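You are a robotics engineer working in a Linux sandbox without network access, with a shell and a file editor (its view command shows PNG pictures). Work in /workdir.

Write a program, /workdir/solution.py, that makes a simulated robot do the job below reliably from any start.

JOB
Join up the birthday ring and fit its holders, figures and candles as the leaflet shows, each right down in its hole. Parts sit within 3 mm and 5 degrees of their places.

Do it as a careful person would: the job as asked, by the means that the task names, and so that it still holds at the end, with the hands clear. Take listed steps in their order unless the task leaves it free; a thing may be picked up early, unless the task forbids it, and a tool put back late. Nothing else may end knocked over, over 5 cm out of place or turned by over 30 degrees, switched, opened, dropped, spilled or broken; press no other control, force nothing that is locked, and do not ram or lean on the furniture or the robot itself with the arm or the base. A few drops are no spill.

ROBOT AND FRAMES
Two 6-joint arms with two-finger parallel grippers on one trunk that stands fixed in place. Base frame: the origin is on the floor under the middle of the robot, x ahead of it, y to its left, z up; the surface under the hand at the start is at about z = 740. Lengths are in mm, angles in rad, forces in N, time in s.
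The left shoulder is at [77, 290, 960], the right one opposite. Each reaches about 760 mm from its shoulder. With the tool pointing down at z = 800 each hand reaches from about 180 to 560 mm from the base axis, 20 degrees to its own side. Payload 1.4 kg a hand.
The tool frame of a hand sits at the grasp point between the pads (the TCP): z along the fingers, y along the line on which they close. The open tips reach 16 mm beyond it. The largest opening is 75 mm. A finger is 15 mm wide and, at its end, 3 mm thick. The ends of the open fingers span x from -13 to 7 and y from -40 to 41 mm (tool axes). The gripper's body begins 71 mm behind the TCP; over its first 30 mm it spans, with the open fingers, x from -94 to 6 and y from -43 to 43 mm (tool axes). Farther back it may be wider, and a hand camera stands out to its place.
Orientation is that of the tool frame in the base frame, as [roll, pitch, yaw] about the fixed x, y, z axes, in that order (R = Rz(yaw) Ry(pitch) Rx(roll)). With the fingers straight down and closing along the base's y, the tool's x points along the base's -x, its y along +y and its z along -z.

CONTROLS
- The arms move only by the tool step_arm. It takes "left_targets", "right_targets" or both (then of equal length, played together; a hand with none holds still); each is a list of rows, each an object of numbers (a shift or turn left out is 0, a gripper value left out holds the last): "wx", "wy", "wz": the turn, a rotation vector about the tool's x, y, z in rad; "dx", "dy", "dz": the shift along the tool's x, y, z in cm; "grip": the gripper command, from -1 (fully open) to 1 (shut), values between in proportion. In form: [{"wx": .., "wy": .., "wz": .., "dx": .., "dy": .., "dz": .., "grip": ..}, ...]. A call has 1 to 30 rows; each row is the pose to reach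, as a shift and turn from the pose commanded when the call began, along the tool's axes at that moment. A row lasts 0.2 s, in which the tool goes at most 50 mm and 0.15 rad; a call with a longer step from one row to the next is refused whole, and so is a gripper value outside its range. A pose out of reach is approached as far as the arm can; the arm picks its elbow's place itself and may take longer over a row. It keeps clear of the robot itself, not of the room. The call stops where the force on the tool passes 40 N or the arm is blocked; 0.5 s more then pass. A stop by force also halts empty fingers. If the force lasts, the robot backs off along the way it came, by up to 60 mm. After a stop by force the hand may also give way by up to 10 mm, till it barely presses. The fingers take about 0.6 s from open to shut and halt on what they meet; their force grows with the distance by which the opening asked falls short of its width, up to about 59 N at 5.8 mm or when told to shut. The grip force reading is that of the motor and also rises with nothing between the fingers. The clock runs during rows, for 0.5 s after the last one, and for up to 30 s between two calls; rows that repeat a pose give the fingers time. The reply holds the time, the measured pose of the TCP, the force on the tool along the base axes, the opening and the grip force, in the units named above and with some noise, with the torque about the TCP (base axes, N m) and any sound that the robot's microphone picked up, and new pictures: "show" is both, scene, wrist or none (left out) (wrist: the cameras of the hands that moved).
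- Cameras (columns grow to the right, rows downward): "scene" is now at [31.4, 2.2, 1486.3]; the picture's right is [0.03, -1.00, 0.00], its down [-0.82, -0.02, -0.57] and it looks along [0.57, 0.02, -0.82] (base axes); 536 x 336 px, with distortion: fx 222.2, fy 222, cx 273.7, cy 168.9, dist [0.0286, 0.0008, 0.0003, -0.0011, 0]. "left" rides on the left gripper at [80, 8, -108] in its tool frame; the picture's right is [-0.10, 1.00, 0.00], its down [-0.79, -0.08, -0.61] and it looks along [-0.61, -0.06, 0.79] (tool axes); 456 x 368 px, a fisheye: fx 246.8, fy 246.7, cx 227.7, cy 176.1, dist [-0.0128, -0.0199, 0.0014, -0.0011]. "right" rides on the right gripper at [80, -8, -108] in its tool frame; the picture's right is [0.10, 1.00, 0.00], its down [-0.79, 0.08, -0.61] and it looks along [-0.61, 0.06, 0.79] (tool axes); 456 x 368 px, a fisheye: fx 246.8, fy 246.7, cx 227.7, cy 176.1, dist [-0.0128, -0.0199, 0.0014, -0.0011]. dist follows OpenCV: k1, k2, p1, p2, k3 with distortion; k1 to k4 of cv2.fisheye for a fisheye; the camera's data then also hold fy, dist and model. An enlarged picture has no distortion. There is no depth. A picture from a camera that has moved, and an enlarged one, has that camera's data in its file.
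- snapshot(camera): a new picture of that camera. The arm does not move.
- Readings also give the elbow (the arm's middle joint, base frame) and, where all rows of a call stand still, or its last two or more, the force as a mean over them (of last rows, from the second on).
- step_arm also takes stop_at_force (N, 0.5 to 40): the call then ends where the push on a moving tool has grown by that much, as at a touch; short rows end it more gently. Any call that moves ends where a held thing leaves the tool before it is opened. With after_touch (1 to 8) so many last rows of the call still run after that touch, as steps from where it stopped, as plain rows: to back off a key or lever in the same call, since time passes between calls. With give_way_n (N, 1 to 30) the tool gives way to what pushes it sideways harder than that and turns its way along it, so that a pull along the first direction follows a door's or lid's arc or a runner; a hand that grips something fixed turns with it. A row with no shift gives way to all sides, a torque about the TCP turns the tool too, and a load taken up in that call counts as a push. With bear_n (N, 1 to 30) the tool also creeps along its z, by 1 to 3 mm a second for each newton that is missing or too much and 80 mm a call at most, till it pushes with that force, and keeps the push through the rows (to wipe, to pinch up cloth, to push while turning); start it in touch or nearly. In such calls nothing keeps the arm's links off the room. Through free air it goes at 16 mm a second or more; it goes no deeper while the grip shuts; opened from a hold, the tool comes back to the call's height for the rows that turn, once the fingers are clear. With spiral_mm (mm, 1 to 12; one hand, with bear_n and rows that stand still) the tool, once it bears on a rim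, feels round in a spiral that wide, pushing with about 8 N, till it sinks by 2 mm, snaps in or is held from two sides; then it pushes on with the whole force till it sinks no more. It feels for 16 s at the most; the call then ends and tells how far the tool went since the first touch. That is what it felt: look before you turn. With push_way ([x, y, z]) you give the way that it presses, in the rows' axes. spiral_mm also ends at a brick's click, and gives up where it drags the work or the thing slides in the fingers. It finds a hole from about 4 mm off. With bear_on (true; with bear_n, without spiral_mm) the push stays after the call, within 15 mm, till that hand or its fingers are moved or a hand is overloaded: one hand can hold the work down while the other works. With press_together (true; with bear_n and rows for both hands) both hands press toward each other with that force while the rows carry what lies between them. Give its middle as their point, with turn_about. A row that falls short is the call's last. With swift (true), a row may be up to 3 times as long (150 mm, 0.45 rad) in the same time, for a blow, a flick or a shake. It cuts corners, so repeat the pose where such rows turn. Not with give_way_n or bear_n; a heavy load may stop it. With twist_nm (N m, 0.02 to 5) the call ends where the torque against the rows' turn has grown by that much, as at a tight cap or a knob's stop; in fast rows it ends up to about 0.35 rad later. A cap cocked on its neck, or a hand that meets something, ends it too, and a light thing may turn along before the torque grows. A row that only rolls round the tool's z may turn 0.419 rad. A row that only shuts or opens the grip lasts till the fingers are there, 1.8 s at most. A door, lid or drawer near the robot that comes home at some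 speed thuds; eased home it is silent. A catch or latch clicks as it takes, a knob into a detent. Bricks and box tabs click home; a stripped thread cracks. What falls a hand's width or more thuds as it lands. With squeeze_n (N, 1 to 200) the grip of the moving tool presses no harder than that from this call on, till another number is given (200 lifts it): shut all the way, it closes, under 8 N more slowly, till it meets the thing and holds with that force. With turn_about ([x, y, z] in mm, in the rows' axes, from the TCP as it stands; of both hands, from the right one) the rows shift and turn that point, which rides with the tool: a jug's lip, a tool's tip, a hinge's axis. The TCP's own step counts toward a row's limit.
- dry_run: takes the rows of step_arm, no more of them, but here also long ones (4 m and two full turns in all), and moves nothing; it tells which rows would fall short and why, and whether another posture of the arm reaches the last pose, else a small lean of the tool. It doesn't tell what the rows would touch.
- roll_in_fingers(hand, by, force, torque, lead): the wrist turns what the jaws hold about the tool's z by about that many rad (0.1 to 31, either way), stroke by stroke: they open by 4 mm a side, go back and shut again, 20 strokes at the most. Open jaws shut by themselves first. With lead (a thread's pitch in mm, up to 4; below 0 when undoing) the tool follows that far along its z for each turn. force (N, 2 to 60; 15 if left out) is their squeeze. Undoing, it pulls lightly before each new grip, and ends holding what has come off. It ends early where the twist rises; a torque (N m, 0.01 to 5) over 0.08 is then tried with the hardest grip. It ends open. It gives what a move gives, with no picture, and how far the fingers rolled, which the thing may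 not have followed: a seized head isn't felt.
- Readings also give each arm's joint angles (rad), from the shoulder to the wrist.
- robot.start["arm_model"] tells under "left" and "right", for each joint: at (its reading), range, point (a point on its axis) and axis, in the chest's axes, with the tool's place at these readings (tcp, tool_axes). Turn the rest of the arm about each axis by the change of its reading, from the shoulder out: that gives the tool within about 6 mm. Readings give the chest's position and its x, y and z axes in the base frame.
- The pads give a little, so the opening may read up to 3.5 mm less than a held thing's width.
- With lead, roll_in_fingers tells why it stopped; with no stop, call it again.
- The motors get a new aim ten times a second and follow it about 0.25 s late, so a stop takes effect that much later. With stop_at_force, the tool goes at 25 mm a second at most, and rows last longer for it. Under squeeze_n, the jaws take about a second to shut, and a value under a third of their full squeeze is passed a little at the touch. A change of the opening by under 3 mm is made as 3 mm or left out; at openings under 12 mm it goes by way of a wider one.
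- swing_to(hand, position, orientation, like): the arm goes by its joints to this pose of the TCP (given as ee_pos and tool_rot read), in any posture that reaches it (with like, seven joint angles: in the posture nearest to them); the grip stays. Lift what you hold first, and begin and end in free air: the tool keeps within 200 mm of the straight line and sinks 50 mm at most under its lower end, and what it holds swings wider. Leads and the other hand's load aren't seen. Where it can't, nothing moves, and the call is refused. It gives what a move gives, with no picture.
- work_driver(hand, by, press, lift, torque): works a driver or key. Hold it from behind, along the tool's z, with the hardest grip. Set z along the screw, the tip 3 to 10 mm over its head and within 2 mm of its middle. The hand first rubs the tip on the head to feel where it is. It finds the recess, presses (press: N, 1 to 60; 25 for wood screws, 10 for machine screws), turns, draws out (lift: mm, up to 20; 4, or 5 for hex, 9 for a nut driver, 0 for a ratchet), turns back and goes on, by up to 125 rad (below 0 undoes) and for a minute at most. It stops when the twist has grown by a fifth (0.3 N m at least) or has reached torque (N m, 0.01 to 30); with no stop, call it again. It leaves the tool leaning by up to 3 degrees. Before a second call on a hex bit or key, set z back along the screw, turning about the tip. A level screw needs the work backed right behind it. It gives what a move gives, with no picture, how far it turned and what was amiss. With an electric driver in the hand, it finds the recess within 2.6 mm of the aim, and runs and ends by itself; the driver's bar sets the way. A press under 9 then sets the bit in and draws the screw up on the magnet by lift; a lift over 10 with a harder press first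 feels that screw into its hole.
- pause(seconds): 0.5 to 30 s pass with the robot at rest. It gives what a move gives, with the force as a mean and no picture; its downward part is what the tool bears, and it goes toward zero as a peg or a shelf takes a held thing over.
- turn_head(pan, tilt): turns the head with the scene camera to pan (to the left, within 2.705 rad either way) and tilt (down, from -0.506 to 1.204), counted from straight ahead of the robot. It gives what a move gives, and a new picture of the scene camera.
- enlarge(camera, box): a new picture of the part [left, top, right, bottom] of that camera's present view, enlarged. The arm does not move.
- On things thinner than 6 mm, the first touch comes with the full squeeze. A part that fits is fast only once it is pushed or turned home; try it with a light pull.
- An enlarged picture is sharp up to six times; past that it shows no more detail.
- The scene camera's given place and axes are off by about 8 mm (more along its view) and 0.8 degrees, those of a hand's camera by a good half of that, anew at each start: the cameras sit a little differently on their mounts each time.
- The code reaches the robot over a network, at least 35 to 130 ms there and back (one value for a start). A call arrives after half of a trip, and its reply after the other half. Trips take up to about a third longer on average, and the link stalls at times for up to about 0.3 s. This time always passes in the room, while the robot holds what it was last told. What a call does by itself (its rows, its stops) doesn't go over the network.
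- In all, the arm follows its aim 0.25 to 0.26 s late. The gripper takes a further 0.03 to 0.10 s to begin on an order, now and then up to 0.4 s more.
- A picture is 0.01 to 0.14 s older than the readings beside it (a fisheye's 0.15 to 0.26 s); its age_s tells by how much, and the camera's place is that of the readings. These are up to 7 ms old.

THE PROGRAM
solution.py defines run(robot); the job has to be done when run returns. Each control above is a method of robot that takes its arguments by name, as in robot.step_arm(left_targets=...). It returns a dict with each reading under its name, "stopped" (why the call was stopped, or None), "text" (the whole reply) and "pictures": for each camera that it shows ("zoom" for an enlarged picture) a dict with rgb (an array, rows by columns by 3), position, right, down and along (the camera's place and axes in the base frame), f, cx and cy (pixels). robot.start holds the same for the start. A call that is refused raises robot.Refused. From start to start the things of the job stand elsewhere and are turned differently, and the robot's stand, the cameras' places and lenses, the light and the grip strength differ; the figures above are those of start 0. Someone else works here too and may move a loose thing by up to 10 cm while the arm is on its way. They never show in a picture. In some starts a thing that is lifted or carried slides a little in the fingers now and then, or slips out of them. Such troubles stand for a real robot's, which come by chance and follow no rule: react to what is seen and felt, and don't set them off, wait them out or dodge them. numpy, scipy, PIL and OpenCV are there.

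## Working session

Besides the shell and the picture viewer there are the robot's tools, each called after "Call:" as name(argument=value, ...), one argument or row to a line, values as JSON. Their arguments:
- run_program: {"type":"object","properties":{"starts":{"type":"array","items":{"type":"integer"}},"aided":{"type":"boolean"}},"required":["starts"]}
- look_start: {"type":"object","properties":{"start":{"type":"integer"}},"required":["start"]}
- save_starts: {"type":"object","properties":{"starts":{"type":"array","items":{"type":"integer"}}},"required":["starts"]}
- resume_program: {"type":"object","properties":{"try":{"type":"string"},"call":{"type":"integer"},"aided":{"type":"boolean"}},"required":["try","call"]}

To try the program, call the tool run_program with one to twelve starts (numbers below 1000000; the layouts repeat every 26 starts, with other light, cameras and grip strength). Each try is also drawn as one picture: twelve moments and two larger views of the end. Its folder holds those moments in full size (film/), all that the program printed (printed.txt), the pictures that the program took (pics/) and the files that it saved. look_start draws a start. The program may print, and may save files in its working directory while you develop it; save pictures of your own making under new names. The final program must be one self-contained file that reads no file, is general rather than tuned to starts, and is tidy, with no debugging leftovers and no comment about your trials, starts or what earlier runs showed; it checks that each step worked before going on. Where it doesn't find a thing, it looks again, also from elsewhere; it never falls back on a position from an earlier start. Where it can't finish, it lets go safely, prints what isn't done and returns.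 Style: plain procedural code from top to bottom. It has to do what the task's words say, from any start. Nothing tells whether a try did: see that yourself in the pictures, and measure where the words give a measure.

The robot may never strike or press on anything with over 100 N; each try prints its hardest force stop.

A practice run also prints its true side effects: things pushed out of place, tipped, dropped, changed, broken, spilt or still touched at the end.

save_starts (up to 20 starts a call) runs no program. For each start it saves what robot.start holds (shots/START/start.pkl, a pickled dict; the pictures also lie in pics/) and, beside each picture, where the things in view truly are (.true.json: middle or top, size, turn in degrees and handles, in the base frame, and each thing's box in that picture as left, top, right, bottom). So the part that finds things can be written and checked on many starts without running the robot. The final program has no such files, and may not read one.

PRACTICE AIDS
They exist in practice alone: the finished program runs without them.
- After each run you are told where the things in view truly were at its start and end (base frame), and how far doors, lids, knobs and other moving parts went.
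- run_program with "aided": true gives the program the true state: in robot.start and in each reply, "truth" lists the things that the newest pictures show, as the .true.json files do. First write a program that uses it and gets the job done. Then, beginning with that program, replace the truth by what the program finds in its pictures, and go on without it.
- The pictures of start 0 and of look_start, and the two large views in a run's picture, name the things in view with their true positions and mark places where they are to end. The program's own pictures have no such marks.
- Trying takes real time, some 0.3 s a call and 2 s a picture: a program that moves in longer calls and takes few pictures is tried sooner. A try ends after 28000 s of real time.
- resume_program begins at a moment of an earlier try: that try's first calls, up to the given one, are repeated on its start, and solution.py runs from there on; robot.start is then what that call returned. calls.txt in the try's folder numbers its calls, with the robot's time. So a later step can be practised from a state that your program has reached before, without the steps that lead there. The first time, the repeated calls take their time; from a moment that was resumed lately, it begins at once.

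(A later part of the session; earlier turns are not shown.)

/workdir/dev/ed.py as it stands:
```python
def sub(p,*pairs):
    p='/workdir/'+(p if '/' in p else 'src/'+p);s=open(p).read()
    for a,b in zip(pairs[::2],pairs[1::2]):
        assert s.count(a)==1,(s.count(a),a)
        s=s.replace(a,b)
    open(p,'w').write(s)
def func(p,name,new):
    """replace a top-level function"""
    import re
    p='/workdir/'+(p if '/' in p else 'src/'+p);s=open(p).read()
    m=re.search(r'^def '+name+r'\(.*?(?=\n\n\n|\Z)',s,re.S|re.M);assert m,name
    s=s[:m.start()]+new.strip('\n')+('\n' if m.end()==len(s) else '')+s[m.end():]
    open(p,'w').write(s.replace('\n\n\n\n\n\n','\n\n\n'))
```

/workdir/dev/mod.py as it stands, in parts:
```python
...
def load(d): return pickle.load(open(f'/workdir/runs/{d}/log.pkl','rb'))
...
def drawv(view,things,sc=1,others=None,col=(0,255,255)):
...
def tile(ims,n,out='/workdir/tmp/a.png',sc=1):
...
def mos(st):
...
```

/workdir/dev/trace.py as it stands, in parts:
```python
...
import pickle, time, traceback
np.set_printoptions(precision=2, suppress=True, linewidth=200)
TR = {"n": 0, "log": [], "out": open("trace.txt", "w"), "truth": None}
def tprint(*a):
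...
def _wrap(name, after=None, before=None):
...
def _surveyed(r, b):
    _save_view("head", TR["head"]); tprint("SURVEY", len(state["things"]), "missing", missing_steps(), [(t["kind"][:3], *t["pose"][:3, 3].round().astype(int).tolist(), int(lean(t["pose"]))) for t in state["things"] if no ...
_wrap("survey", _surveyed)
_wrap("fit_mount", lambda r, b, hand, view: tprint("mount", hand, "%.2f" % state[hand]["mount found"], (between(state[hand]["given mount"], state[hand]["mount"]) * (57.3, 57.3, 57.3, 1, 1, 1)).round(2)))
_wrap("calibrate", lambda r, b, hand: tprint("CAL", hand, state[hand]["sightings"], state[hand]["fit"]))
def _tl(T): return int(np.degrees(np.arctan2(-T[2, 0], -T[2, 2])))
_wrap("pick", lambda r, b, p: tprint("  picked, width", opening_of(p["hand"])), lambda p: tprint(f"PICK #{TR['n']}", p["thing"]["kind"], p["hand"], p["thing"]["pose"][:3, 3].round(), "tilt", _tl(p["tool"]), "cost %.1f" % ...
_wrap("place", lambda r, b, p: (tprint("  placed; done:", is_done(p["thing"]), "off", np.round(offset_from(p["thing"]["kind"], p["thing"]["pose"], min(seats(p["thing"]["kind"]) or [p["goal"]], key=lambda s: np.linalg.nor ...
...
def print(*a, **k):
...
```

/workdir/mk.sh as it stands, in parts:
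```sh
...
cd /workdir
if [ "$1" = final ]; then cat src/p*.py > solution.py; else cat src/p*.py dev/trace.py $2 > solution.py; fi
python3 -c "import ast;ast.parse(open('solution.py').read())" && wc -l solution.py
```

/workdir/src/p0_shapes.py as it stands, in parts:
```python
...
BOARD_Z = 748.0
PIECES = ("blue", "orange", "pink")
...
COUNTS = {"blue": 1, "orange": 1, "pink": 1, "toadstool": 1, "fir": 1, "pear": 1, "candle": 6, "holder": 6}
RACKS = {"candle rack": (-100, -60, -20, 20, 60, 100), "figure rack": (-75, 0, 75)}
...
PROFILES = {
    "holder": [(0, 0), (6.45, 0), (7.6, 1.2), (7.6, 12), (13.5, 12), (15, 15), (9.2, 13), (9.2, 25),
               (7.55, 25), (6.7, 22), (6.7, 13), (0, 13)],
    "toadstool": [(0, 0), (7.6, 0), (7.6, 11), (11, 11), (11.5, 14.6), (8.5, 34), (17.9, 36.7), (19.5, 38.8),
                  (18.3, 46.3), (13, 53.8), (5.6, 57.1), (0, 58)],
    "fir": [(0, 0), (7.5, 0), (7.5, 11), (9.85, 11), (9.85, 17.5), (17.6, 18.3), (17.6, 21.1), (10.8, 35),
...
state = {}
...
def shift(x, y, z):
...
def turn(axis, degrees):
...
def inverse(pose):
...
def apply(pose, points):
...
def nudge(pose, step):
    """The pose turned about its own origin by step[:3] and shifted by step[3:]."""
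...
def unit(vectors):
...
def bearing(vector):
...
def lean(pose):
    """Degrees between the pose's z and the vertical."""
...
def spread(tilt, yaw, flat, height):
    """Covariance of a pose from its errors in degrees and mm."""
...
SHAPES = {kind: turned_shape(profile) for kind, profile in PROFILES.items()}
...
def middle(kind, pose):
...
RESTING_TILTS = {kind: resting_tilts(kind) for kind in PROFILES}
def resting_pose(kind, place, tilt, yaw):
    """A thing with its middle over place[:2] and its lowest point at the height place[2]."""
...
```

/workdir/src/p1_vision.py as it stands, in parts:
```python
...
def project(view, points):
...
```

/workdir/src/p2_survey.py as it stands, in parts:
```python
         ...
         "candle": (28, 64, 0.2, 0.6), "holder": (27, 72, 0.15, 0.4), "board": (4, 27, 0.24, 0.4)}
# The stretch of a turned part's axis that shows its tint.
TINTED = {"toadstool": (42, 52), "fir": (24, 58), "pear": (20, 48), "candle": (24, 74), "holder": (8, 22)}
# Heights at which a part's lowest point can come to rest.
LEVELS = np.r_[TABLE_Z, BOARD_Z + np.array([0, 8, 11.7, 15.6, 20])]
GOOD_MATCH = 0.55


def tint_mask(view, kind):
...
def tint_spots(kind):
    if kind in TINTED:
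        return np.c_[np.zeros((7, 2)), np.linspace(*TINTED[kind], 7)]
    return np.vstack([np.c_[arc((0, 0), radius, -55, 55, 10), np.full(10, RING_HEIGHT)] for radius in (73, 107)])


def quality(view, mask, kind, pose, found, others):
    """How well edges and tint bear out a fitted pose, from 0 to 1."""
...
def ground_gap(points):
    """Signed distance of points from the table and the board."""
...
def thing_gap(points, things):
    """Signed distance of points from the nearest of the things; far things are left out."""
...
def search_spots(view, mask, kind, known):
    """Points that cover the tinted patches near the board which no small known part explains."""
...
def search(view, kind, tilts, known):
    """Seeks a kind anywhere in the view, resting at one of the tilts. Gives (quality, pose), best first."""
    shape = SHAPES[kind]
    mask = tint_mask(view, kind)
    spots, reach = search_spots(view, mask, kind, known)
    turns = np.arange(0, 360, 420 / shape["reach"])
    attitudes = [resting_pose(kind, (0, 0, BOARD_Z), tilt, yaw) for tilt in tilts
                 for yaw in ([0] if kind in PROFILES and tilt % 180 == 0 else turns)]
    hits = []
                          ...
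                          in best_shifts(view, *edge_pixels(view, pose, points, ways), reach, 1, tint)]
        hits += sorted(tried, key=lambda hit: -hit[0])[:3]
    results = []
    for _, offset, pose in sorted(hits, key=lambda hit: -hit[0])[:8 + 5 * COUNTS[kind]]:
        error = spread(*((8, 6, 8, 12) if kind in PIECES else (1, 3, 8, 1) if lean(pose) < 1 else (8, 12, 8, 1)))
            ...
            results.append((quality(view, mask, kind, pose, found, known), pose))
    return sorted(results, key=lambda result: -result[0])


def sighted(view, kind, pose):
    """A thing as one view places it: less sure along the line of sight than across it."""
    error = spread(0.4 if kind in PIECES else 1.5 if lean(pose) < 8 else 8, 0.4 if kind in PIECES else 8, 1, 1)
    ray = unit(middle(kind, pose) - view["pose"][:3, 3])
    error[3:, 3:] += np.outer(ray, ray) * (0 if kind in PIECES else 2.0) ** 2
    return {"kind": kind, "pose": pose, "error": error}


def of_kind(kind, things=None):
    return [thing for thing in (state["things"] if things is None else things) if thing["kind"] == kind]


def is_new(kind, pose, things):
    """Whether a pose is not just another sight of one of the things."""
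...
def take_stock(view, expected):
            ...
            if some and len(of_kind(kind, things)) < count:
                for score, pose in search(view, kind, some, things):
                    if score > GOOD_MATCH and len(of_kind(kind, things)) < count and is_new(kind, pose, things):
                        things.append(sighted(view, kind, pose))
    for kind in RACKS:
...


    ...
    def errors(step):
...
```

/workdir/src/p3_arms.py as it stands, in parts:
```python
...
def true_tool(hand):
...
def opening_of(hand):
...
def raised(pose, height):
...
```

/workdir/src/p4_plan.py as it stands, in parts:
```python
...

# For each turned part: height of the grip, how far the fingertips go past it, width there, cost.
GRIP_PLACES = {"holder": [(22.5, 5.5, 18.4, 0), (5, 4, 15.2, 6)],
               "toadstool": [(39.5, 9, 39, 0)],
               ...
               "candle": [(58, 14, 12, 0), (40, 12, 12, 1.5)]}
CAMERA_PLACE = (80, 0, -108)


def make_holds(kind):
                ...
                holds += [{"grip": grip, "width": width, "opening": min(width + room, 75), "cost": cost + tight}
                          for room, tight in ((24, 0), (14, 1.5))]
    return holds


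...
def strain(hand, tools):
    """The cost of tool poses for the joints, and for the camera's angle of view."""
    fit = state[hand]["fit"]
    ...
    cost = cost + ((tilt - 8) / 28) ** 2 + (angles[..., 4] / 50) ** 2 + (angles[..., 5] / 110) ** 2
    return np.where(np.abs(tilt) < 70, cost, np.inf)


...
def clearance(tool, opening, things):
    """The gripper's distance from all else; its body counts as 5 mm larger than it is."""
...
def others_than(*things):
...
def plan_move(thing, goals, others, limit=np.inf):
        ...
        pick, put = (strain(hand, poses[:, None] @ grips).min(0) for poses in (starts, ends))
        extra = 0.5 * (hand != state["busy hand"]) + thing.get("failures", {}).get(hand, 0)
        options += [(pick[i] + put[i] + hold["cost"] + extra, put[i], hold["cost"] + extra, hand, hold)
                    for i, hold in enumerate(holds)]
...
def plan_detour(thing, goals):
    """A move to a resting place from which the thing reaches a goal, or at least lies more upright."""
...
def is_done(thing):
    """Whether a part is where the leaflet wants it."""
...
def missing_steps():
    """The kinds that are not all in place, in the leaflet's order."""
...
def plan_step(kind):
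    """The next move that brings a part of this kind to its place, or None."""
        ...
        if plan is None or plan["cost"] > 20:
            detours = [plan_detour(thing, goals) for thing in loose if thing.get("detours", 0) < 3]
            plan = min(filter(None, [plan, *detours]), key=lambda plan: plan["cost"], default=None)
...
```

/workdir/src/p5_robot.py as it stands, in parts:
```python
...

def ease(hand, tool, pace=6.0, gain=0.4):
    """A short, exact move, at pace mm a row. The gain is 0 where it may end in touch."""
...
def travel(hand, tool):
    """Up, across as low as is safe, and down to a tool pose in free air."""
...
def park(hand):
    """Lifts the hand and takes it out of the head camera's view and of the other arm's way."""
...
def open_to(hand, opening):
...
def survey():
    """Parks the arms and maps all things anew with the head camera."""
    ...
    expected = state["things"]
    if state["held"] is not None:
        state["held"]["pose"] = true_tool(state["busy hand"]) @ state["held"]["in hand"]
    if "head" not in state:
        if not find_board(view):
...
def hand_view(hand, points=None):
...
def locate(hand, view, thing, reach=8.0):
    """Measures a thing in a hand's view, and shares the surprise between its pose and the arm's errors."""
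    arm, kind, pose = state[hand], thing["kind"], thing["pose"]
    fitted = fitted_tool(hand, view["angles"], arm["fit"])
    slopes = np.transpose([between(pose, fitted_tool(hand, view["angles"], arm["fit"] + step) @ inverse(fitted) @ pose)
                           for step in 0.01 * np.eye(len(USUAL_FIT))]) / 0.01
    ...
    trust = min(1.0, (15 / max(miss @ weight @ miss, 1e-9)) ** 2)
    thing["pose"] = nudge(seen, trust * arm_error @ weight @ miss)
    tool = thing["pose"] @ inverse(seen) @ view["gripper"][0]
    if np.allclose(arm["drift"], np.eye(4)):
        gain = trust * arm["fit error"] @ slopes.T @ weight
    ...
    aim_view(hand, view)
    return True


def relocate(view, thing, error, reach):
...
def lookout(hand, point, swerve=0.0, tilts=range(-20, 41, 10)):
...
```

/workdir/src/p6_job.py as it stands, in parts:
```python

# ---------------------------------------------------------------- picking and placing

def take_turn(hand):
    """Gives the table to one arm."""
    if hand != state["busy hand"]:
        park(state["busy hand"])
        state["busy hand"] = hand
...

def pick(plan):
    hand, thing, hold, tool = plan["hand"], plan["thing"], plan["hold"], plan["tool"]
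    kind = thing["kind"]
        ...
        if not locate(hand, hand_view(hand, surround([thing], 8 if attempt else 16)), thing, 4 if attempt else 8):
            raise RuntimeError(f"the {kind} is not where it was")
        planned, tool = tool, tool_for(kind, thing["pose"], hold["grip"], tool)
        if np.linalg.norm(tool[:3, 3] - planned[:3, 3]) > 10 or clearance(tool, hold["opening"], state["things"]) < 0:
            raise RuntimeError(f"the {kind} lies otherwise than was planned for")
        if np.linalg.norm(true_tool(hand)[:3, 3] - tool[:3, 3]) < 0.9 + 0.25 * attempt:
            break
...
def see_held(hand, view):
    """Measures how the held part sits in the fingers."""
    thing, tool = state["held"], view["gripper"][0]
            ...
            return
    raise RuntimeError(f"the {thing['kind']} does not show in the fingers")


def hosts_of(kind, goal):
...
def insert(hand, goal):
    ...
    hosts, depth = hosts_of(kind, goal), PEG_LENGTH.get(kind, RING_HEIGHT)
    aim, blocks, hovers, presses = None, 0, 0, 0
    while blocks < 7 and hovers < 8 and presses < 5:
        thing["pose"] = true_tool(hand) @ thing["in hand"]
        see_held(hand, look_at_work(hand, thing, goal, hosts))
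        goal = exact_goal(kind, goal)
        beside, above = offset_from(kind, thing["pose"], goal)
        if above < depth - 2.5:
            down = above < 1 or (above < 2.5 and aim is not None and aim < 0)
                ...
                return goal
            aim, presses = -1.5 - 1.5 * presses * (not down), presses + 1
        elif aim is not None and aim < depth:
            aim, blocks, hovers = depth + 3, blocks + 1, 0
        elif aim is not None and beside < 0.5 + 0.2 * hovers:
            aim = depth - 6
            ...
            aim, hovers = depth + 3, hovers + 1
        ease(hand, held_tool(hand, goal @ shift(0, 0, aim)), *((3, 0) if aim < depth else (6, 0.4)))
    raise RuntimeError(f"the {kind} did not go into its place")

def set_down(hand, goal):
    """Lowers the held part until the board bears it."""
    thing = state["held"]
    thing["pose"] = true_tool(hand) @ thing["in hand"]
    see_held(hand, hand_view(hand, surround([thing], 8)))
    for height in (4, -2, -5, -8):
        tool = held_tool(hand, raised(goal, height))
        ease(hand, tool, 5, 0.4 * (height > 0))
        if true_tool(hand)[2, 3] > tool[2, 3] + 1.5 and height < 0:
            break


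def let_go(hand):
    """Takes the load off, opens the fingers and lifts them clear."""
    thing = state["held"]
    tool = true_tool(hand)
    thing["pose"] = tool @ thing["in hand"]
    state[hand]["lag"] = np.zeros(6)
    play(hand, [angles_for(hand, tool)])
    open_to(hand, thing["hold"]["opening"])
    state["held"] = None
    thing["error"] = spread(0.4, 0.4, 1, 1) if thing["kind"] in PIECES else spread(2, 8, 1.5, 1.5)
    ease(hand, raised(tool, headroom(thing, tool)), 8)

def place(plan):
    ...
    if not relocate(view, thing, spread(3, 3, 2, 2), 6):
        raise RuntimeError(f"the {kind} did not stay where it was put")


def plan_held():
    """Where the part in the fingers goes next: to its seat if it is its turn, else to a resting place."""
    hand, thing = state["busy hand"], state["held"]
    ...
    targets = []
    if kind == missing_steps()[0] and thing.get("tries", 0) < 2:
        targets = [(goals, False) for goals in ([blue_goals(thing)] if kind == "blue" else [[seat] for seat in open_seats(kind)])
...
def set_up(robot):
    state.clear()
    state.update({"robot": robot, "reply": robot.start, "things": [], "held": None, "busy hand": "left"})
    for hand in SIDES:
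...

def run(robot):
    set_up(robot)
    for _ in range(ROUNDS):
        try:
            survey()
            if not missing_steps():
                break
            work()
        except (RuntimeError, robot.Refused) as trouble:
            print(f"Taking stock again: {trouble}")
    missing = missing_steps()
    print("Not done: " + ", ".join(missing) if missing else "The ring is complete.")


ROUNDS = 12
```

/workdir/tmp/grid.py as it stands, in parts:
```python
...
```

```bash
cd /workdir && cat > tmp/e.py <<'E'
exec(open('/workdir/dev/ed.py').read())
m=open('/workdir/tmp/m1.py').read().split('\n\n\n')
func('p1_vision.py','refine',m[0]);func('p1_vision.py','measure',m[1])
sub('p2_survey.py',
'''# The stretch of a turned part's axis that shows its tint.
TINTED = {"toadstool": (42, 52), "fir": (24, 58), "pear": (20, 48), "candle": (24, 74), "holder": (8, 22)}''',
'''# The heights between which a turned part shows its tint.
TINTED = {"toadstool": (38, 55), "fir": (20, 58), "pear": (15, 48), "candle": (24, 74), "holder": (0, 25)}''',
'''        return np.c_[np.zeros((7, 2)), np.linspace(*TINTED[kind], 7)]
''','''        skin, (low, high) = SHAPES[kind]["skin"], TINTED[kind]
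        return skin[(skin[:, 2] >= low) & (skin[:, 2] <= high)][::5] * (0.8, 0.8, 1)
''',
'turns = np.arange(0, 360, 420 / shape["reach"])','turns = np.arange(0, 360, min(420 / shape["reach"], 15))',
'''        hits += sorted(tried, key=lambda hit: -hit[0])[:3]
''','''        hits += sorted(tried, key=lambda hit: -hit[0])[:3 if kind in PIECES else 5]
''',
'[:8 + 5 * COUNTS[kind]]','[:12 + 5 * COUNTS[kind]]',
'''                    if score > GOOD_MATCH and len(of_kind(kind, things)) < count and is_new(kind, pose, things):
''','''                    if score > SURE_MATCH and len(of_kind(kind, things)) < count and is_new(kind, pose, things):
''',
'GOOD_MATCH = 0.55\n','''# The share of a thing's edges that has to show where it is expected, and where it is not.
GOOD_MATCH = 0.55
SURE_MATCH = 0.63
''')
func('p2_survey.py','sighted','''
def sighted(view, kind, pose):
    """A thing as one view places it: less sure along the line of sight than across it."""
    eye, point = view["pose"][:3, 3], apply(pose, SHAPES[kind]["centre"] * (1, 1, 0))
    if kind in PIECES and lean(pose) < 2.5 and abs(point[2] - BOARD_Z) < 3:
        flat = shift(*eye + (point - eye) * (eye[2] - BOARD_Z) / (eye[2] - point[2])) @ turn("z", bearing(pose[:3, 0]))
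        return {"kind": kind, "pose": flat @ shift(*-SHAPES[kind]["centre"][:2], 0), "error": spread(0.03, 0.4, 1, 0.1)}
    error = spread(1.5 if lean(pose) < 8 or kind in PIECES else 8, 1 if kind in PIECES else 8, 1, 1)
    error[3:, 3:] += 4 * np.outer(unit(point - eye), unit(point - eye))
    return {"kind": kind, "pose": pose, "error": error}
''')
sub('p4_plan.py',
'''# For each turned part: height of the grip, how far the fingertips go past it, width there, cost.
GRIP_PLACES = {"holder": [(22.5, 5.5, 18.4, 0), (5, 4, 15.2, 6)],''',
'''# For each turned part: height of the grip, how far the fingertips go past it, width there, cost.
GRIP_PLACES = {"holder": [(22.5, 5.2, 18.4, 0), (5, 4, 15.2, 6)],''',
'''CAMERA_PLACE = (80, 0, -108)
''','''# How much wider the fingers open, and at what cost. Over a holder they stay inside its flange's rim.
GRIP_ROOMS = {"holder": [(9, 0)]}
CAMERA_PLACE = (80, 0, -108)
''',
'for room, tight in ((24, 0), (14, 1.5))]','for room, tight in GRIP_ROOMS.get(kind, [(24, 0), (14, 1.5)])]',
'''    """The cost of tool poses for the joints, and for the camera's angle of view."""''',
'''    """The cost of tool poses for the joints and the camera's angle of view, and for being like one that failed."""''',
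'''    return np.where(np.abs(tilt) < 70, cost, np.inf)
''','''    for failed in state["failed tools"]:
        cost = cost + 3 * (np.abs((tools - failed) / (0.25, 0.25, 0.25, 50)).max((-1, -2)) < 1)
    return np.where(np.abs(tilt) < 70, cost, np.inf)
''',
'''        extra = 0.5 * (hand != state["busy hand"]) + thing.get("failures", {}).get(hand, 0)
''','''        extra = 0.5 * (hand != state["busy hand"])
''',
'detours = [plan_detour(thing, goals) for thing in loose if thing.get("detours", 0) < 3]','detours = [plan_detour(thing, goals) for thing in loose]')
sub('p5_robot.py',
'def ease(hand, tool, pace=6.0, gain=0.4):','def ease(hand, tool, pace=6.0, gain=0.3):',
'''    if state["held"] is not None:
        state["held"]["pose"] = true_tool(state["busy hand"]) @ state["held"]["in hand"]
''','''    if opening_of(state["busy hand"]) < 5:
        expected, state["held"] = others_than(state["held"]), None
    if state["held"] is not None:
        state["held"]["pose"] = true_tool(state["busy hand"]) @ state["held"]["in hand"]
''',
'''    thing["pose"] = nudge(seen, trust * arm_error @ weight @ miss)
    tool = thing["pose"] @ inverse(seen) @ view["gripper"][0]
''','''    change = nudge(seen, trust * arm_error @ weight @ miss) @ inverse(pose)
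    for joined in [other for other in state["things"] if is_done(other)] if is_done(thing) else [thing]:
        joined["pose"] = change @ joined["pose"]
    tool = thing["pose"] @ inverse(seen) @ view["gripper"][0]
''',
'''    """Measures a thing in a hand's view, and shares the surprise between its pose and the arm's errors."""''',
'''    """Measures a thing in a hand's view, and shares the surprise between its pose and the arm's errors.

    The parts that are already joined move as one.
    """''')
sub('p6_job.py',
'''    aim, blocks, hovers, presses = None, 0, 0, 0
''','''    aim, blocks, hovers, presses = None, 0, 0, 0
    aside = np.eye(4)
''',
'''        beside, above = offset_from(kind, thing["pose"], goal)
''','''        beside, above = offset_from(kind, thing["pose"], aside @ goal)
''',
'''            aim, presses = -1.5 - 1.5 * presses * (not down), presses + 1
        elif aim is not None and aim < depth:
            aim, blocks, hovers = depth + 3, blocks + 1, 0
''','''            aim, presses, aside = -1.5 - 1.5 * presses * (not down), presses + 1, np.eye(4)
        elif aim is not None and aim < depth:
            aim, blocks, hovers = depth + 3, blocks + 1, 0
            aside = shift(*RETRY_SHIFTS[blocks % len(RETRY_SHIFTS)], 0)
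''',
'''    while blocks < 7 and hovers < 8 and presses < 5:''','''    while blocks < len(RETRY_SHIFTS) and hovers < 8 and presses < 5:''',
'''held_tool(hand, goal @ shift(0, 0, aim)), *((3, 0) if aim < depth else (6, 0.4)))''','''held_tool(hand, aside @ goal @ shift(0, 0, aim)), *((3, 0) if aim < depth else (6, 0.3)))''',
'''# ---------------------------------------------------------------- picking and placing
''','''# ---------------------------------------------------------------- picking and placing

# Where a part is aimed, beside its hole, after each time that it has come down on the rim.
RETRY_SHIFTS = [(0, 0), (0, 0), (-0.9, 0), (0.9, 0), (0, 0.9), (0, -0.9), (-1.6, 0), (1.6, 0)]

''',
'''    see_held(hand, hand_view(hand, surround([thing], 8)))
    for height''','''    see_held(hand, hand_view(hand, surround([thing], 8)))
    for height''',
'''        see_held(hand, look_at_work(hand, thing, goal, hosts))
''','''        if not see_held(hand, look_at_work(hand, thing, goal, hosts)):
            raise RuntimeError(f"the {kind} does not show in the fingers")
''',
'''    """Measures how the held part sits in the fingers."""''','''    """Measures how the held part sits in the fingers, if it shows there."""''',
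'''            return
    raise RuntimeError(f"the {thing['kind']} does not show in the fingers")
''','''            return True
    return False
''',
'0.4 * (height > 0)','0.3 * (height > 0)',
'''    thing["error"] = spread(0.4, 0.4, 1, 1) if thing["kind"] in PIECES else spread(2, 8, 1.5, 1.5)
''','',
'''        raise RuntimeError(f"the {kind} did not stay where it was put")
''','''        raise RuntimeError(f"the {kind} did not stay where it was put")
    thing.update(sighted(view, kind, thing["pose"]), tries=0)
    state["failed tools"] = []
''',
'"held": None, "busy hand": "left"}','"held": None, "busy hand": "left",\n                  "failed tools": []}')
func('p6_job.py','work','''
def look_around(kind):
    """Seeks a part with the hands' cameras, over the board and beside it. Tells whether one was found."""
    length = state["board size"][1] / 2
    for y in np.linspace(-length - 80, length, 6):
        for x in (-90, 60):
            point = apply(state["board"], (x, y, 0))
            hand = "left" if point[1] > -80 else "right"
            tool = lookout(hand, point)
            if tool is None:
                continue
            take_turn(hand)
            open_to(hand, 75)
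            travel(hand, tool)
            view = hand_view(hand)
            for score, pose in search(view, kind, RESTING_TILTS.get(kind, [0]), state["things"]):
                if score > SURE_MATCH and is_new(kind, pose, state["things"]):
                    state["things"].append({"kind": kind, "pose": pose, "error": spread(6, 6, 4, 3)})
                    return True
    return False


def work():
    """Moves parts, in the leaflet's order, as long as there is one that can be moved."""
    for _ in range(40):
        missing = missing_steps()
        if not missing:
            return
        plan = plan_step(missing[0]) if state["held"] is None else plan_held(missing[0])
        if plan is not None:
            take_turn(plan["hand"])
            if state["held"] is None:
                pick(plan)
            place(plan)
        elif state["held"] is not None or len(of_kind(missing[0])) == COUNTS[missing[0]]:
            raise RuntimeError(f"there is no way to move the {missing[0]}")
        elif not look_around(missing[0]):
            raise RuntimeError(f"a {missing[0]} can't be found")


def withdraw():
    """Leaves nothing in the fingers, and both hands clear."""
    hand = state["busy hand"]
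    try:
        if state["held"] is not None and opening_of(hand) >= 5:
            plan = plan_held(None)
            if plan is not None:
                place(plan)
    except (RuntimeError, state["robot"].Refused) as trouble:
        print(f"While putting a part down: {trouble}")
    try:
        if state["held"] is not None:
            lower_to_touch(hand)
            let_go(hand)
        park(hand)
    except (RuntimeError, state["robot"].Refused) as trouble:
        print(f"While withdrawing: {trouble}")
''')
func('p6_job.py','set_down','''
def set_down(hand, goal):
    """Lowers the held part until the board bears it."""
    thing = state["held"]
    thing["pose"] = true_tool(hand) @ thing["in hand"]
    see_held(hand, hand_view(hand, surround([thing], 8)))
    ease(hand, held_tool(hand, raised(goal, 5)), 5)
    lower_to_touch(hand)


def lower_to_touch(hand):
    """Lowers the hand in small steps till it no longer follows."""
    thing, tool = state["held"], true_tool(hand)
    for _ in range(12):
        skin = apply(tool @ thing["in hand"], SHAPES[thing["kind"]]["skin"])
        tool = raised(tool, -max(min(ground_gap(skin).min(), thing_gap(skin, others_than(thing)).min()) + 1, 3))
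        ease(hand, tool, 5, 0)
        if true_tool(hand)[2, 3] > tool[2, 3] + 2.5 and ground_gap(skin).min() < 8 or clearance(tool, 0, []) < -3:
            return
''')
sub('p6_job.py','def plan_held():','def plan_held(due):',
'''    """Where the part in the fingers goes next: to its seat if it is its turn, else to a resting place."""''',
'''    """Where the part in the fingers goes next: to its seat if its kind is due, else to a resting place."""''',
'if kind == missing_steps()[0] and','if kind == due and',
'\n\nROUNDS = 12\n','')
func('p6_job.py','run','''
def run(robot):
    set_up(robot)
    most_done, vain_rounds = 0, 0
    while vain_rounds < PATIENCE:
        try:
            survey()
            if not missing_steps():
                break
            work()
        except (RuntimeError, robot.Refused) as trouble:
            print(f"Taking stock again: {trouble}")
            state["failed tools"].append(true_tool(state["busy hand"]))
        done = sum(is_done(thing) for thing in state["things"])
        most_done, vain_rounds = max(done, most_done), 0 if done > most_done else vain_rounds + 1
    withdraw()
    missing = missing_steps()
    print("Not done: " + ", ".join(missing) if missing else "The ring is complete.")
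''')
sub('p6_job.py','''(-1.6, 0), (1.6, 0)]
''','''(-1.6, 0), (1.6, 0)]
# The program gives up after so many rounds without one more part in place.
PATIENCE = 10
''')
E
python3 tmp/e.py && sed -i 's/state\[.held.\]=None/state["held"]=None;state["failed tools"]=[]/' tmp/t.py && python3 tmp/t.py | tail -12; cat tmp/sv.py tmp/pl.py
```

```text
in [ 337.82 -207.65  754.23] 120 -75 out [ 337.59 -207.58  752.6 ] 129 -63 0.48
settle [ 334.43 -205.12  762.23] False
in [ 337.79 -207.59  754.23] 120 -75 out [ 337.49 -207.51  752.73] 129 -63 0.51
settle [ 334.07 -204.52  762.23] False
in [ 337.43 -206.98  754.23] 120 -60 out [ 337.79 -207.54  752.69] 130 -63 0.49
settle [ 336.   -205.59  760.09] False
in [ 339.37 -208.06  752.09] 61 -90 out [ 339.07 -208.52  751.25] 65 -87 0.62
settle [ 332.74 -207.57  760.09] False
in [ 336.07 -210.06  752.09] 61 135 out [ 336.22 -210.48  751.4 ] 65 140 0.40
settle [ 330.68 -207.76  762.23] False
in [ 334.   -210.26  754.23] 120 -90 out [ 334.5  -209.98  753.76] 123 -87 0.38
9.676239252090454
exec(open('/workdir/dev/mod.py').read())
ims=[];cv2.setNumThreads(1)
_s=search
def search(view,kind,tilts,known):
    r=_s(view,kind,tilts,known);o=[];sel=list(known)
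    for q,p in r:
        if is_new(kind,p,sel): o.append(q);sel.append(dict(kind=kind,pose=p))
    n=COUNTS[kind]-len(of_kind(kind,known));Q.append(f"{kind[:4]}{'L' if tilts[0] else ''}:"+'/'.join('%d'%(100*q) for q in o[max(0,n-2 if kind=='holder' else n-1):n+1]));return r
for st in map(int,sys.argv[1:]):
    v,TH=mos(st);t0=time.time();Q=[]
    find_board(v)
    pcs=[]
    for k in PIECES:
        r=search(v,k,[0],[])
        if r and r[0][0]>GOOD_MATCH: pcs.append(sighted(v,k,r[0][1]))
    C=head_correction(v,pcs);v['pose']=C@v['pose']
    for p in pcs: p['pose']=C@refine(dict(v,pose=inverse(C)@v['pose']),p['kind'],p['pose'],p['pose'],spread(10,5,30,30))[0]
    find_board(v)
    T=take_stock(v,pcs);state['things']=T
    E=[]
    for t in TH:
        c=[middle(x['kind'],x['pose']) if t['kind'] not in PIECES else apply(x['pose'],(70.7,0,10)) for x in of_kind(t['kind'],T)]
        E.append(min((x-t['centre'] for x in c),key=np.linalg.norm) if c else [99]*3)
    E=np.array(E);m=np.median(E,0);m[2]=0
    print(st,len(T),' '.join(Q),'| off',m[:2].round(0),'max',abs(E-m).max(0).round(1),state['board size'].round(),np.array(state['leaflet']).astype(int),'%.0fs'%(time.time()-t0),flush=True)
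    pickle.dump(dict({k:state[k] for k in('things','board','board size','leaflet')},cam=v['pose']),open(f'/workdir/tmp/mos/{st}.world','wb'))
    ims.append(drawv(v,T)[150:-200,250:-100])
tile(ims[:4],2,sc=.85)
exec(open('/workdir/dev/mod.py').read())
def tl(T): return int(np.degrees(np.arctan2(-T[2,0],-T[2,2])))
for st in map(int,sys.argv[1:]):
    state.update(pickle.load(open(f'/workdir/tmp/mos/{st}.world','rb')))
    for h in SIDES: state[h]=dict(fit=USUAL_FIT.copy(),drift=np.eye(4))
    state['held']=None;state['busy hand']='left';t0=time.time();o=[]
    for n in range(30):
        m=missing_steps()
        if not m: break
        for k in m:
            p=plan_step(k)
            if p or k in PIECES: break
            o.append('NO:'+k)
        if not p: o.append('STUCK');break
        t=p['thing'];o.append(f"{t['kind'][:2]}{p['hand'][0].upper()}{'*' if p.get('rest') else ''}{tl(p['tool'])}"+(f">{tl(p['goal']@p['hold']['grip'])}" if lean(t['pose'])>15 else '')+f":{p['cost']:.0f}")
        t['pose']=p['goal'];state['busy hand']=p['hand']
        if p.get('rest'): t['detours']=t.get('detours',0)+1
    print(st,' '.join(o),'%.0fs'%(time.time()-t0),flush=True)
```

```bash
cd /workdir && cat > tmp/t.py <<'E'
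exec(open('/workdir/tmp/vw.py').read().split("if __name__")[0])
V=[v for v in views('015_start3') if v['tag']=='head']
ims=[]
for v in V[:2]:
    state.update(v['world']); state['held']=None
    known=[t for t in v['things'] if t['kind'] not in RACKS]
    P=resting_pose('holder',(339,-208.5,740),65,-87)
    for i in range(2): P,_,f=refine(v,'holder',P,P,spread(8,12,8,1),known,4);print(f,middle('holder',P),lean(P),bearing(P[:3,2]))
    p=project(v,middle('holder',P)).astype(int)
    c=lambda a:a[(p[1]-30)*8:(p[1]+30)*8,(p[0]-30)*8:(p[0]+30)*8]
    ims.append(c(drawv(v,[dict(kind='holder',pose=P)],8)))
tile(ims,2)
E
python3 tmp/t.py; python3 tmp/vw.py 015_start5 3 1 237 245; cp tmp/a.png tmp/b.png; python3 tmp/t.py >/dev/null; python3 tmp/grid.py tmp/c.png 1 1 tmp/a.png tmp/b.png
```

```text
0.625118 [ 338.64 -208.23  752.34] 65.3941132982837 -86.48673525821921
0.6101276 [ 338.63 -208.17  752.29] 65.00799827191479 -86.81967347349871
0.60354817 [ 338.6  -208.15  752.4 ] 65.04278428285997 -86.67200962995173
0.5840818 [ 338.68 -208.16  752.25] 65.08096681685797 -86.6941005920496
```

View /workdir/tmp/c.png

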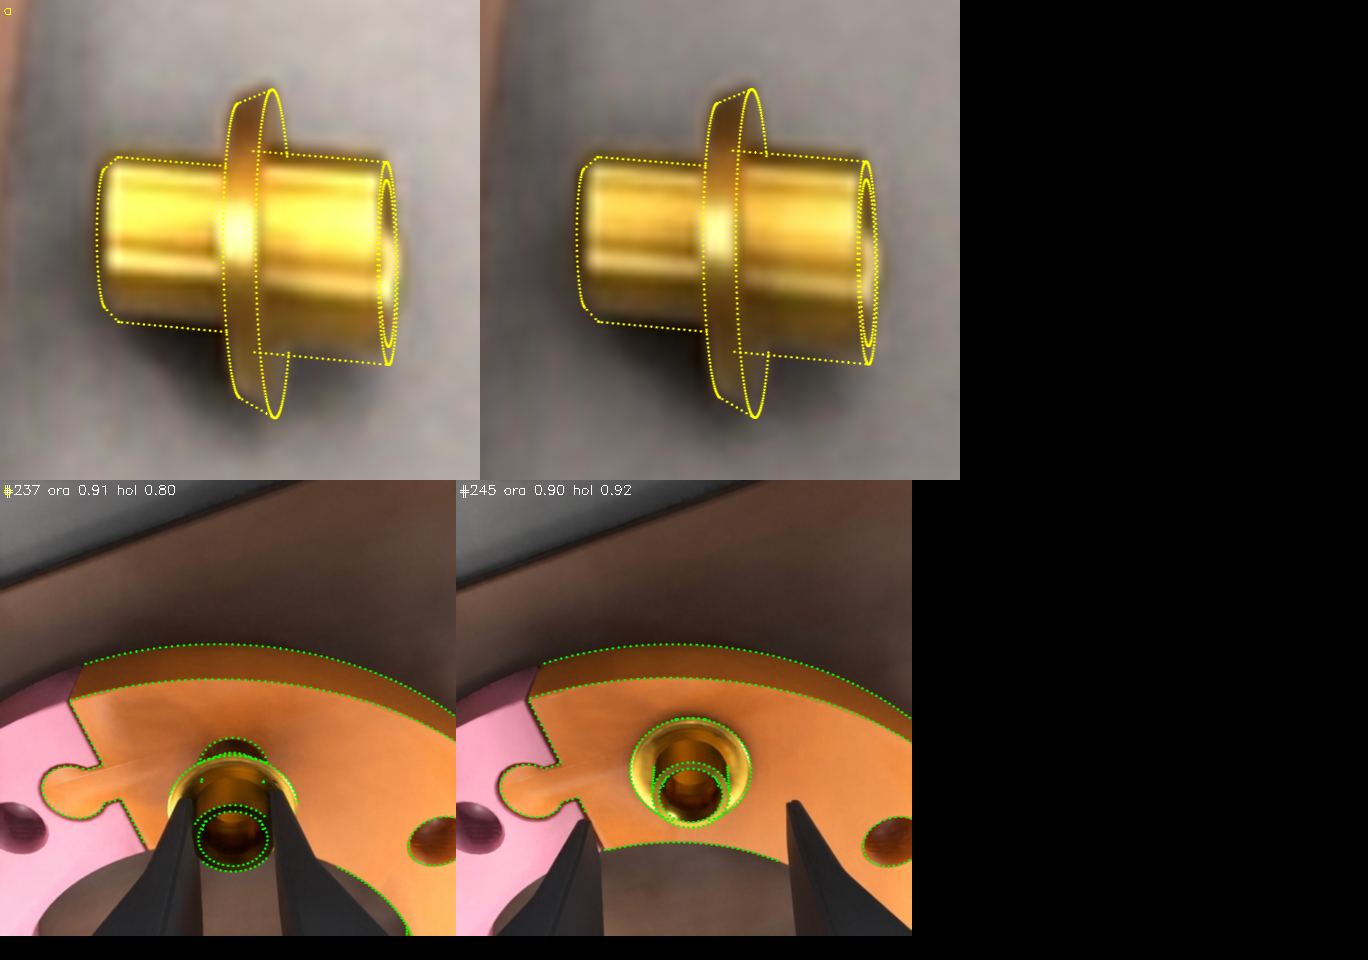

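```bash
cd /workdir && cat > tmp/e.py <<'E'
exec(open('/workdir/dev/ed.py').read())
sub('p2_survey.py',
'''# The share of a thing's edges that has to show where it is expected, and where it is not.
GOOD_MATCH = 0.55
SURE_MATCH = 0.63
''','''# The share of a thing's edges that has to show.
GOOD_MATCH = 0.55
''',
'''Gives (quality, pose), best first."""''','''Gives (quality, pose), best first.

    After failures it asks for a better match, lest they came from a false sighting.
    """''',
'''    return sorted(results, key=lambda result: -result[0])
''','''    least = GOOD_MATCH + (0.1 if kind in PIECES else 0.03 * min(len(state["failed tools"]), 4))
    return sorted((result for result in results if result[0] > least), key=lambda result: -result[0])
''',
'''                for score, pose in search(view, kind, some, things):
                    if score > SURE_MATCH and len(''','''                for _, pose in search(view, kind, some, things):
                    if len(''')
func('p6_job.py','look_around','''
def look_around(kind):
    """Seeks a part with the hands' cameras, over the board and beside it. Tells whether one was found."""
    length = state["board size"][1] / 2
    points = apply(state["board"], [(x, y, 0) for y in np.linspace(-length - 80, length, 6) for x in (-90, 60)])
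    return any(seek("left" if point[1] > -80 else "right", point, kind) for point in points)
''')
sub('p6_job.py','def pick(plan):\n','''def seek(hand, point, kind):
    """Looks from above for a part near the point that is not on the map. Tells whether one was found."""
    tool = lookout(hand, point)
    if tool is None:
        return False
    take_turn(hand)
    travel(hand, tool)
    open_to(hand, 75)
    for _, pose in search(hand_view(hand), kind, RESTING_TILTS.get(kind, [0]), state["things"]):
        if is_new(kind, pose, state["things"]):
            state["things"].append({"kind": kind, "pose": pose, "error": spread(4, 4, 4, 2)})
            return True
    return False


def pick(plan):
    """Takes a part and lifts it. If it lies otherwise than was planned for, only the map is mended."""
''',
'''            raise RuntimeError(f"the {kind} is not where it was")
        planned, tool''','''            state["things"] = others_than(thing)
            state["failed tools"].append(tool)
            if not seek(hand, middle(kind, thing["pose"]), kind):
                raise RuntimeError(f"the {kind} is not where it was")
            return
        planned, tool''',
'''            raise RuntimeError(f"the {kind} lies otherwise than was planned for")
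''','''            state["failed tools"].append(planned)
            return
''',
'''                pick(plan)
            place(plan)
        elif state''','''                pick(plan)
            if state["held"] is not None:
                place(plan)
        elif state''',
'''    for _ in range(40):
        missing = missing_steps()
        if not missing:
            return
''','''    failures = len(state["failed tools"])
    for _ in range(40):
        missing = missing_steps()
        if not missing or len(state["failed tools"]) > failures + 2:
            return
''')
sub('dev/trace.py','''tprint("  picked, width", opening_of(p["hand"]))''','''tprint("  picked" if state["held"] is not None else "  NOT PICKED", opening_of(p["hand"]))''',
'''_wrap("fit_mount"''','''_wrap("seek", lambda r, b, hand, point, kind: tprint("SEEK", hand, kind, point.round(), r, (state["things"][-1]["pose"][:3, 3].round(), int(lean(state["things"][-1]["pose"]))) if r else ""))
_wrap("fit_mount"''',
'''[(t["kind"][:3], *t["pose"][:3, 3].round().astype(int).tolist(), int(lean(t["pose"]))) for t in state["things"] if not is_done(t)]''',
'''" ".join("%s(%d,%d,%d/%d)" % (t["kind"][:3], *t["pose"][:3, 3].round(), lean(t["pose"])) for t in state["things"] if not is_done(t) and t["kind"] not in RACKS)''')
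sub('dev/mod.py','np.set_printoptions','state.update({"failed tools":[],"held":None})\nnp.set_printoptions')
E
python3 tmp/e.py && (python3 tmp/sv.py 0 3 6 9 11 14 15 > tmp/sv1.txt 2>&1 & python3 tmp/sv.py 16 21 1 2 4 5 7 > tmp/sv2.txt 2>&1; wait; cat tmp/sv1.txt tmp/sv2.txt)
```

```text
0 20 blue:97 oran:97 pink:97 toad:88 fir: firL:78 pear:93 cand:74 hold:84/82 | off [-3.  2.] max [3.6 0.9 0.5] [321. 779.] [-210  240] 27s
3 20 blue:96 oran:97 pink:98 toad:93 fir:82 pear:93 cand:78 hold:79 holdL:66 | off [ 3. -3.] max [2.6 1.5 0.8] [320. 778.] [-240  200] 30s
6 19 blue:95 oran:96 pink:95 toad:92 fir:84 pear:89 cand:72 hold: holdL:66 | off [1. 2.] max [97.8  6.1  0.6] [320. 778.] [-235  215] 36s
9 20 blue:96 oran:98 pink:99 toad:92 fir:84 pear:94 cand:72 hold:81/79 | off [ 9. -0.] max [1.9 1.3 3. ] [328. 778.] [-215  225] 22s
11 20 blue:91 oran:95 pink:99 toad:89 fir:88 pear:92 cand:71 hold:81/76 | off [-2.  3.] max [22.   2.5 15.6] [319. 776.] [-215  225] 23s
14 19 blue:96 oran:95 pink:96 toad:93 fir: firL:74 pear:91 cand:70 hold:81 holdL: | off [-9. -5.] max [23.  68.5  9. ] [318. 778.] [-250  190] 27s
15 20 blue:96 oran:92 pink:98 toad:92 fir: firL:81 pear:94 cand:66 hold:83/80 | off [  6. -17.] max [6.4 1.9 0.8] [322. 781.] [-180  260] 21s
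16 20 blue:97 oran:94 pink:96 toad:92 fir:76 pear:88 cand:72 hold:78/77 | off [-7. -7.] max [5.2 1.8 8.1] [320. 787.] [-225  220] 24s
21 20 blue:96 oran:88 pink:96 toad:92 fir:86 pear:89 cand:69 hold:76 holdL:74 | off [-1. -0.] max [3.9 1.8 0.8] [322. 781.] [-240  200] 36s
1 20 blue:97 oran:97 pink:97 toad:91 fir:79 pear:90 cand:80 hold:82/73 | off [-13.  -2.] max [2.1 1.7 0.4] [320. 778.] [-230  220] 29s
2 20 blue:97 oran:97 pink:96 toad:93 fir:84 pear:95 cand:77 hold:81/79 | off [12.  1.] max [0.8 0.8 0.5] [322. 786.] [-230  210] 23s
4 20 blue:95 oran:94 pink:98 toad:91 fir:76 pear:92 cand:74 hold:82/82 | off [-3.  3.] max [7.5 2.4 0.7] [322. 780.] [-210  240] 22s
5 20 blue:97 oran:98 pink:96 toad:93 fir:84 pear:89 cand:72 hold:81/81 | off [10. 11.] max [2.8 0.8 0.5] [322. 779.] [-240  205] 25s
7 20 blue:97 oran:96 pink:97 toad:91 fir:82 pear:93 cand:74 hold:81/81 | off [-2.  7.] max [0.8 1.3 0.4] [322. 780.] [-245  210] 21s
```

```bash
cd /workdir && cat > tmp/t.py <<'E'
exec(open('/workdir/dev/mod.py').read())
ims=[]
for st in (3,6,14,21):
    v,TH=mos(st);W=pickle.load(open(f'/workdir/tmp/mos/{st}.world','rb'));state.update(W);v['pose']=W['cam']
    known=[t for t in W['things'] if t['kind'] not in RACKS and not (t['kind']=='holder' and lean(t['pose'])>15)]
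    m=tint_mask(v,'holder')
    for t in TH:
        if t['kind']=='holder' and t['tilt']>20:
            c=t['centre'];best=[]
            off=np.median([min((middle('holder',x['pose'])-u['centre'] for x in of_kind('holder',known)),key=np.linalg.norm) for u in TH if u['kind']=='holder' and u['tilt']<5],0)
            c=c+off*(1,1,0)
            for yaw in range(0,360,20):
                P=resting_pose('holder',(*c[:2],740),65,yaw);P=shift(*c-middle('holder',P))@P
                P,_,f=measure(v,'holder',P,spread(8,12,8,1),known,8);best.append((f,P))
            f,P=max(best,key=lambda b:b[0]);p=project(v,c).astype(int)
            print(st,c,t['tilt'],'%.2f %.2f'%(f,quality(v,m,'holder',P,f,known)),lean(P),bearing(P[:3,2]))
            cr=lambda a,s:a[(p[1]-30)*s:(p[1]+30)*s,(p[0]-30)*s:(p[0]+30)*s]
            w=dict(v,image=cr(v['image'],1),centre=v['centre']-(p-30));w.pop('maps',0)
            ims+=[drawv(w,[dict(kind='holder',pose=P)],4),cv2.resize(np.repeat((cr(m,1)*255).astype(np.uint8)[...,None],3,2),None,fx=4,fy=4)]
tile(ims,6)
for st in (11,16):
    v,TH=mos(st);W=pickle.load(open(f'/workdir/tmp/mos/{st}.world','rb'))
    for t in TH:
        c=[middle(x['kind'],x['pose']) if t['kind'] not in PIECES else apply(x['pose'],(70.7,0,10)) for x in of_kind(t['kind'],W['things'])]
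        e=min((x-t['centre'] for x in c),key=np.linalg.norm)
        if abs(e[2])>2: print(st,t['kind'],t['centre'],t['tilt'],e)
E
python3 tmp/t.py
```

```text
3 [ 339.81 -208.66  752.  ] 66 0.68 0.68 65.33089325419914 -86.32581804800981
6 [ 378.7  -147.28  752.  ] 66 0.67 0.67 63.4261168384178 -42.11908081238869
6 [ 281.7  -154.28  752.  ] 66 0.53 0.53 67.29335319026875 -69.56218295042605
14 [ 330.73 -208.97  752.  ] 66 0.66 0.66 65.41823728674109 -96.69297388847656
21 [ 262.36 -154.28  752.  ] 66 0.75 0.75 65.26268141870023 -65.86714450963873
11 candle [535. -40. 792.] 0 [-24.35   4.95  15.6 ]
16 orange [516. 658. 758.] 0 [-2.08 -5.31 -3.87]
16 candle [485.  20. 792.] 0 [-9.92 -7.4   8.09]
```

View /workdir/tmp/a.png

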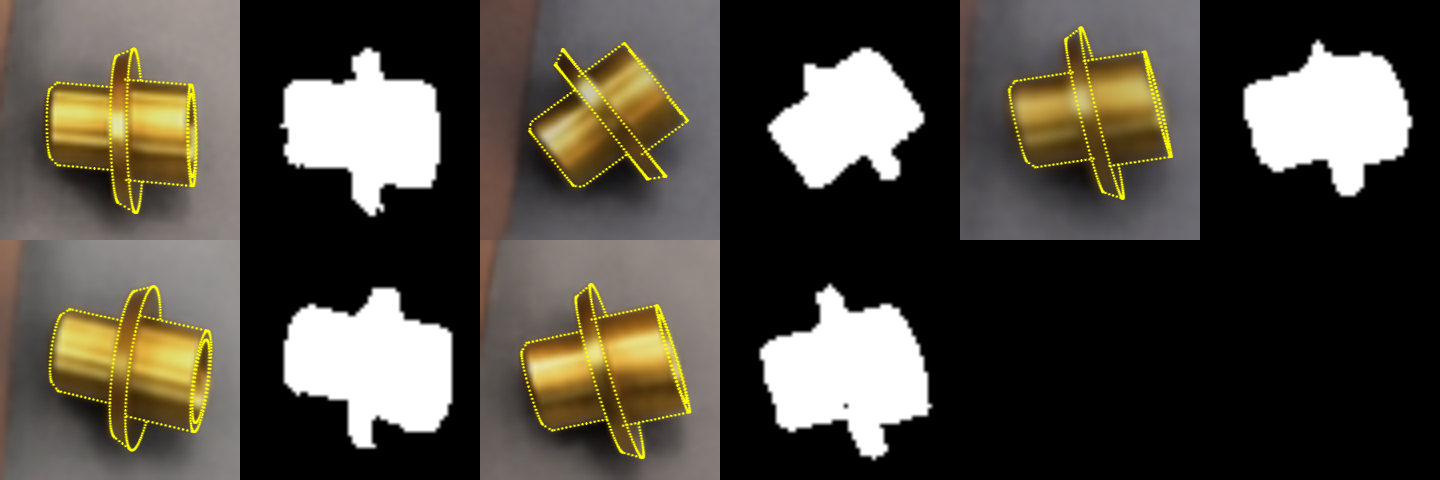

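```bash
cd /workdir && cat > tmp/e.py <<'E'
exec(open('/workdir/dev/ed.py').read())
sub('p2_survey.py','''    spots, reach = search_spots(view, mask, kind, known)
''','''    spots, reach = search_spots(view, mask, kind, known)
    if kind in PROFILES and any(tilts):
        view = dict(view, image=np.dstack([view["image"], 120 * cv2.GaussianBlur(mask, (0, 0), 1)]), maps={})
''')
E
python3 tmp/e.py; cat > tmp/t.py <<'E'
exec(open('/workdir/dev/mod.py').read())
ims=[]
for st in (11,16):
    v,TH=mos(st);W=pickle.load(open(f'/workdir/tmp/mos/{st}.world','rb'));state.update(W);v['pose']=W['cam']
    p=project(v,middle('candle rack',of_kind('candle rack')[0]['pose'])).astype(int)
    w=dict(v,image=v['image'][p[1]-100:p[1]+130,p[0]-170:p[0]+170],centre=v['centre']-(p-(170,100)))
    ims.append(drawv(w,W['things'],2))
    print([(t['pose'][:3,3].round().tolist(),round(lean(t['pose']))) for t in W['things'] if 'candle' in t['kind']])
tile(ims,2)
E
python3 tmp/t.py; cp tmp/a.png tmp/b.png;  (python3 tmp/sv.py 0 3 6 > tmp/sv1.txt 2>&1 & python3 tmp/sv.py 14 21 15 > tmp/sv2.txt 2>&1; wait; cat tmp/sv1.txt tmp/sv2.txt)
```

```text
[([532.0, -117.0, 748.0], 0), ([532.0, -157.0, 748.0], 0), ([532.0, -77.0, 748.0], 0), ([513.0, -35.0, 764.0], 3), ([533.0, 42.0, 748.0], 0), ([535.0, 2.0, 748.0], 2), ([532.0, -57.0, 748.0], 0)]
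[([477.0, -67.0, 748.0], 0), ([477.0, -27.0, 748.0], 0), ([478.0, 92.0, 748.0], 0), ([478.0, 132.0, 748.0], 0), ([479.0, 13.0, 757.0], 6), ([477.0, 52.0, 748.0], 0), ([477.0, 33.0, 748.0], 0)]
0 20 blue:97 oran:97 pink:97 toad:88 fir: firL:86 pear:93 cand:74 hold:84/82 | off [-3.  2.] max [3.6 0.9 0.5] [321. 779.] [-210  240] 22s
3 20 blue:96 oran:97 pink:98 toad:93 fir:82 pear:93 cand:78 hold:79 holdL:69 | off [ 3. -3.] max [2.6 1.5 0.6] [320. 778.] [-240  200] 23s
6 19 blue:95 oran:96 pink:95 toad:92 fir:84 pear:89 cand:72 hold: holdL:63 | off [1. 2.] max [97.8  5.9  0.6] [320. 778.] [-235  215] 22s
14 20 blue:96 oran:95 pink:96 toad:93 fir: firL:77 pear:91 cand:70 hold:81 holdL:61 | off [-9. -5.] max [3.3 1.2 1. ] [318. 778.] [-250  190] 28s
21 20 blue:96 oran:88 pink:96 toad:92 fir:86 pear:89 cand:69 hold:76 holdL:67 | off [-1. -0.] max [3.9 1.8 0.5] [322. 781.] [-240  200] 29s
15 20 blue:96 oran:92 pink:98 toad:92 fir: firL:79 pear:94 cand:66 hold:83/80 | off [  6. -17.] max [6.4 1.9 0.8] [322. 781.] [-180  260] 15s
```

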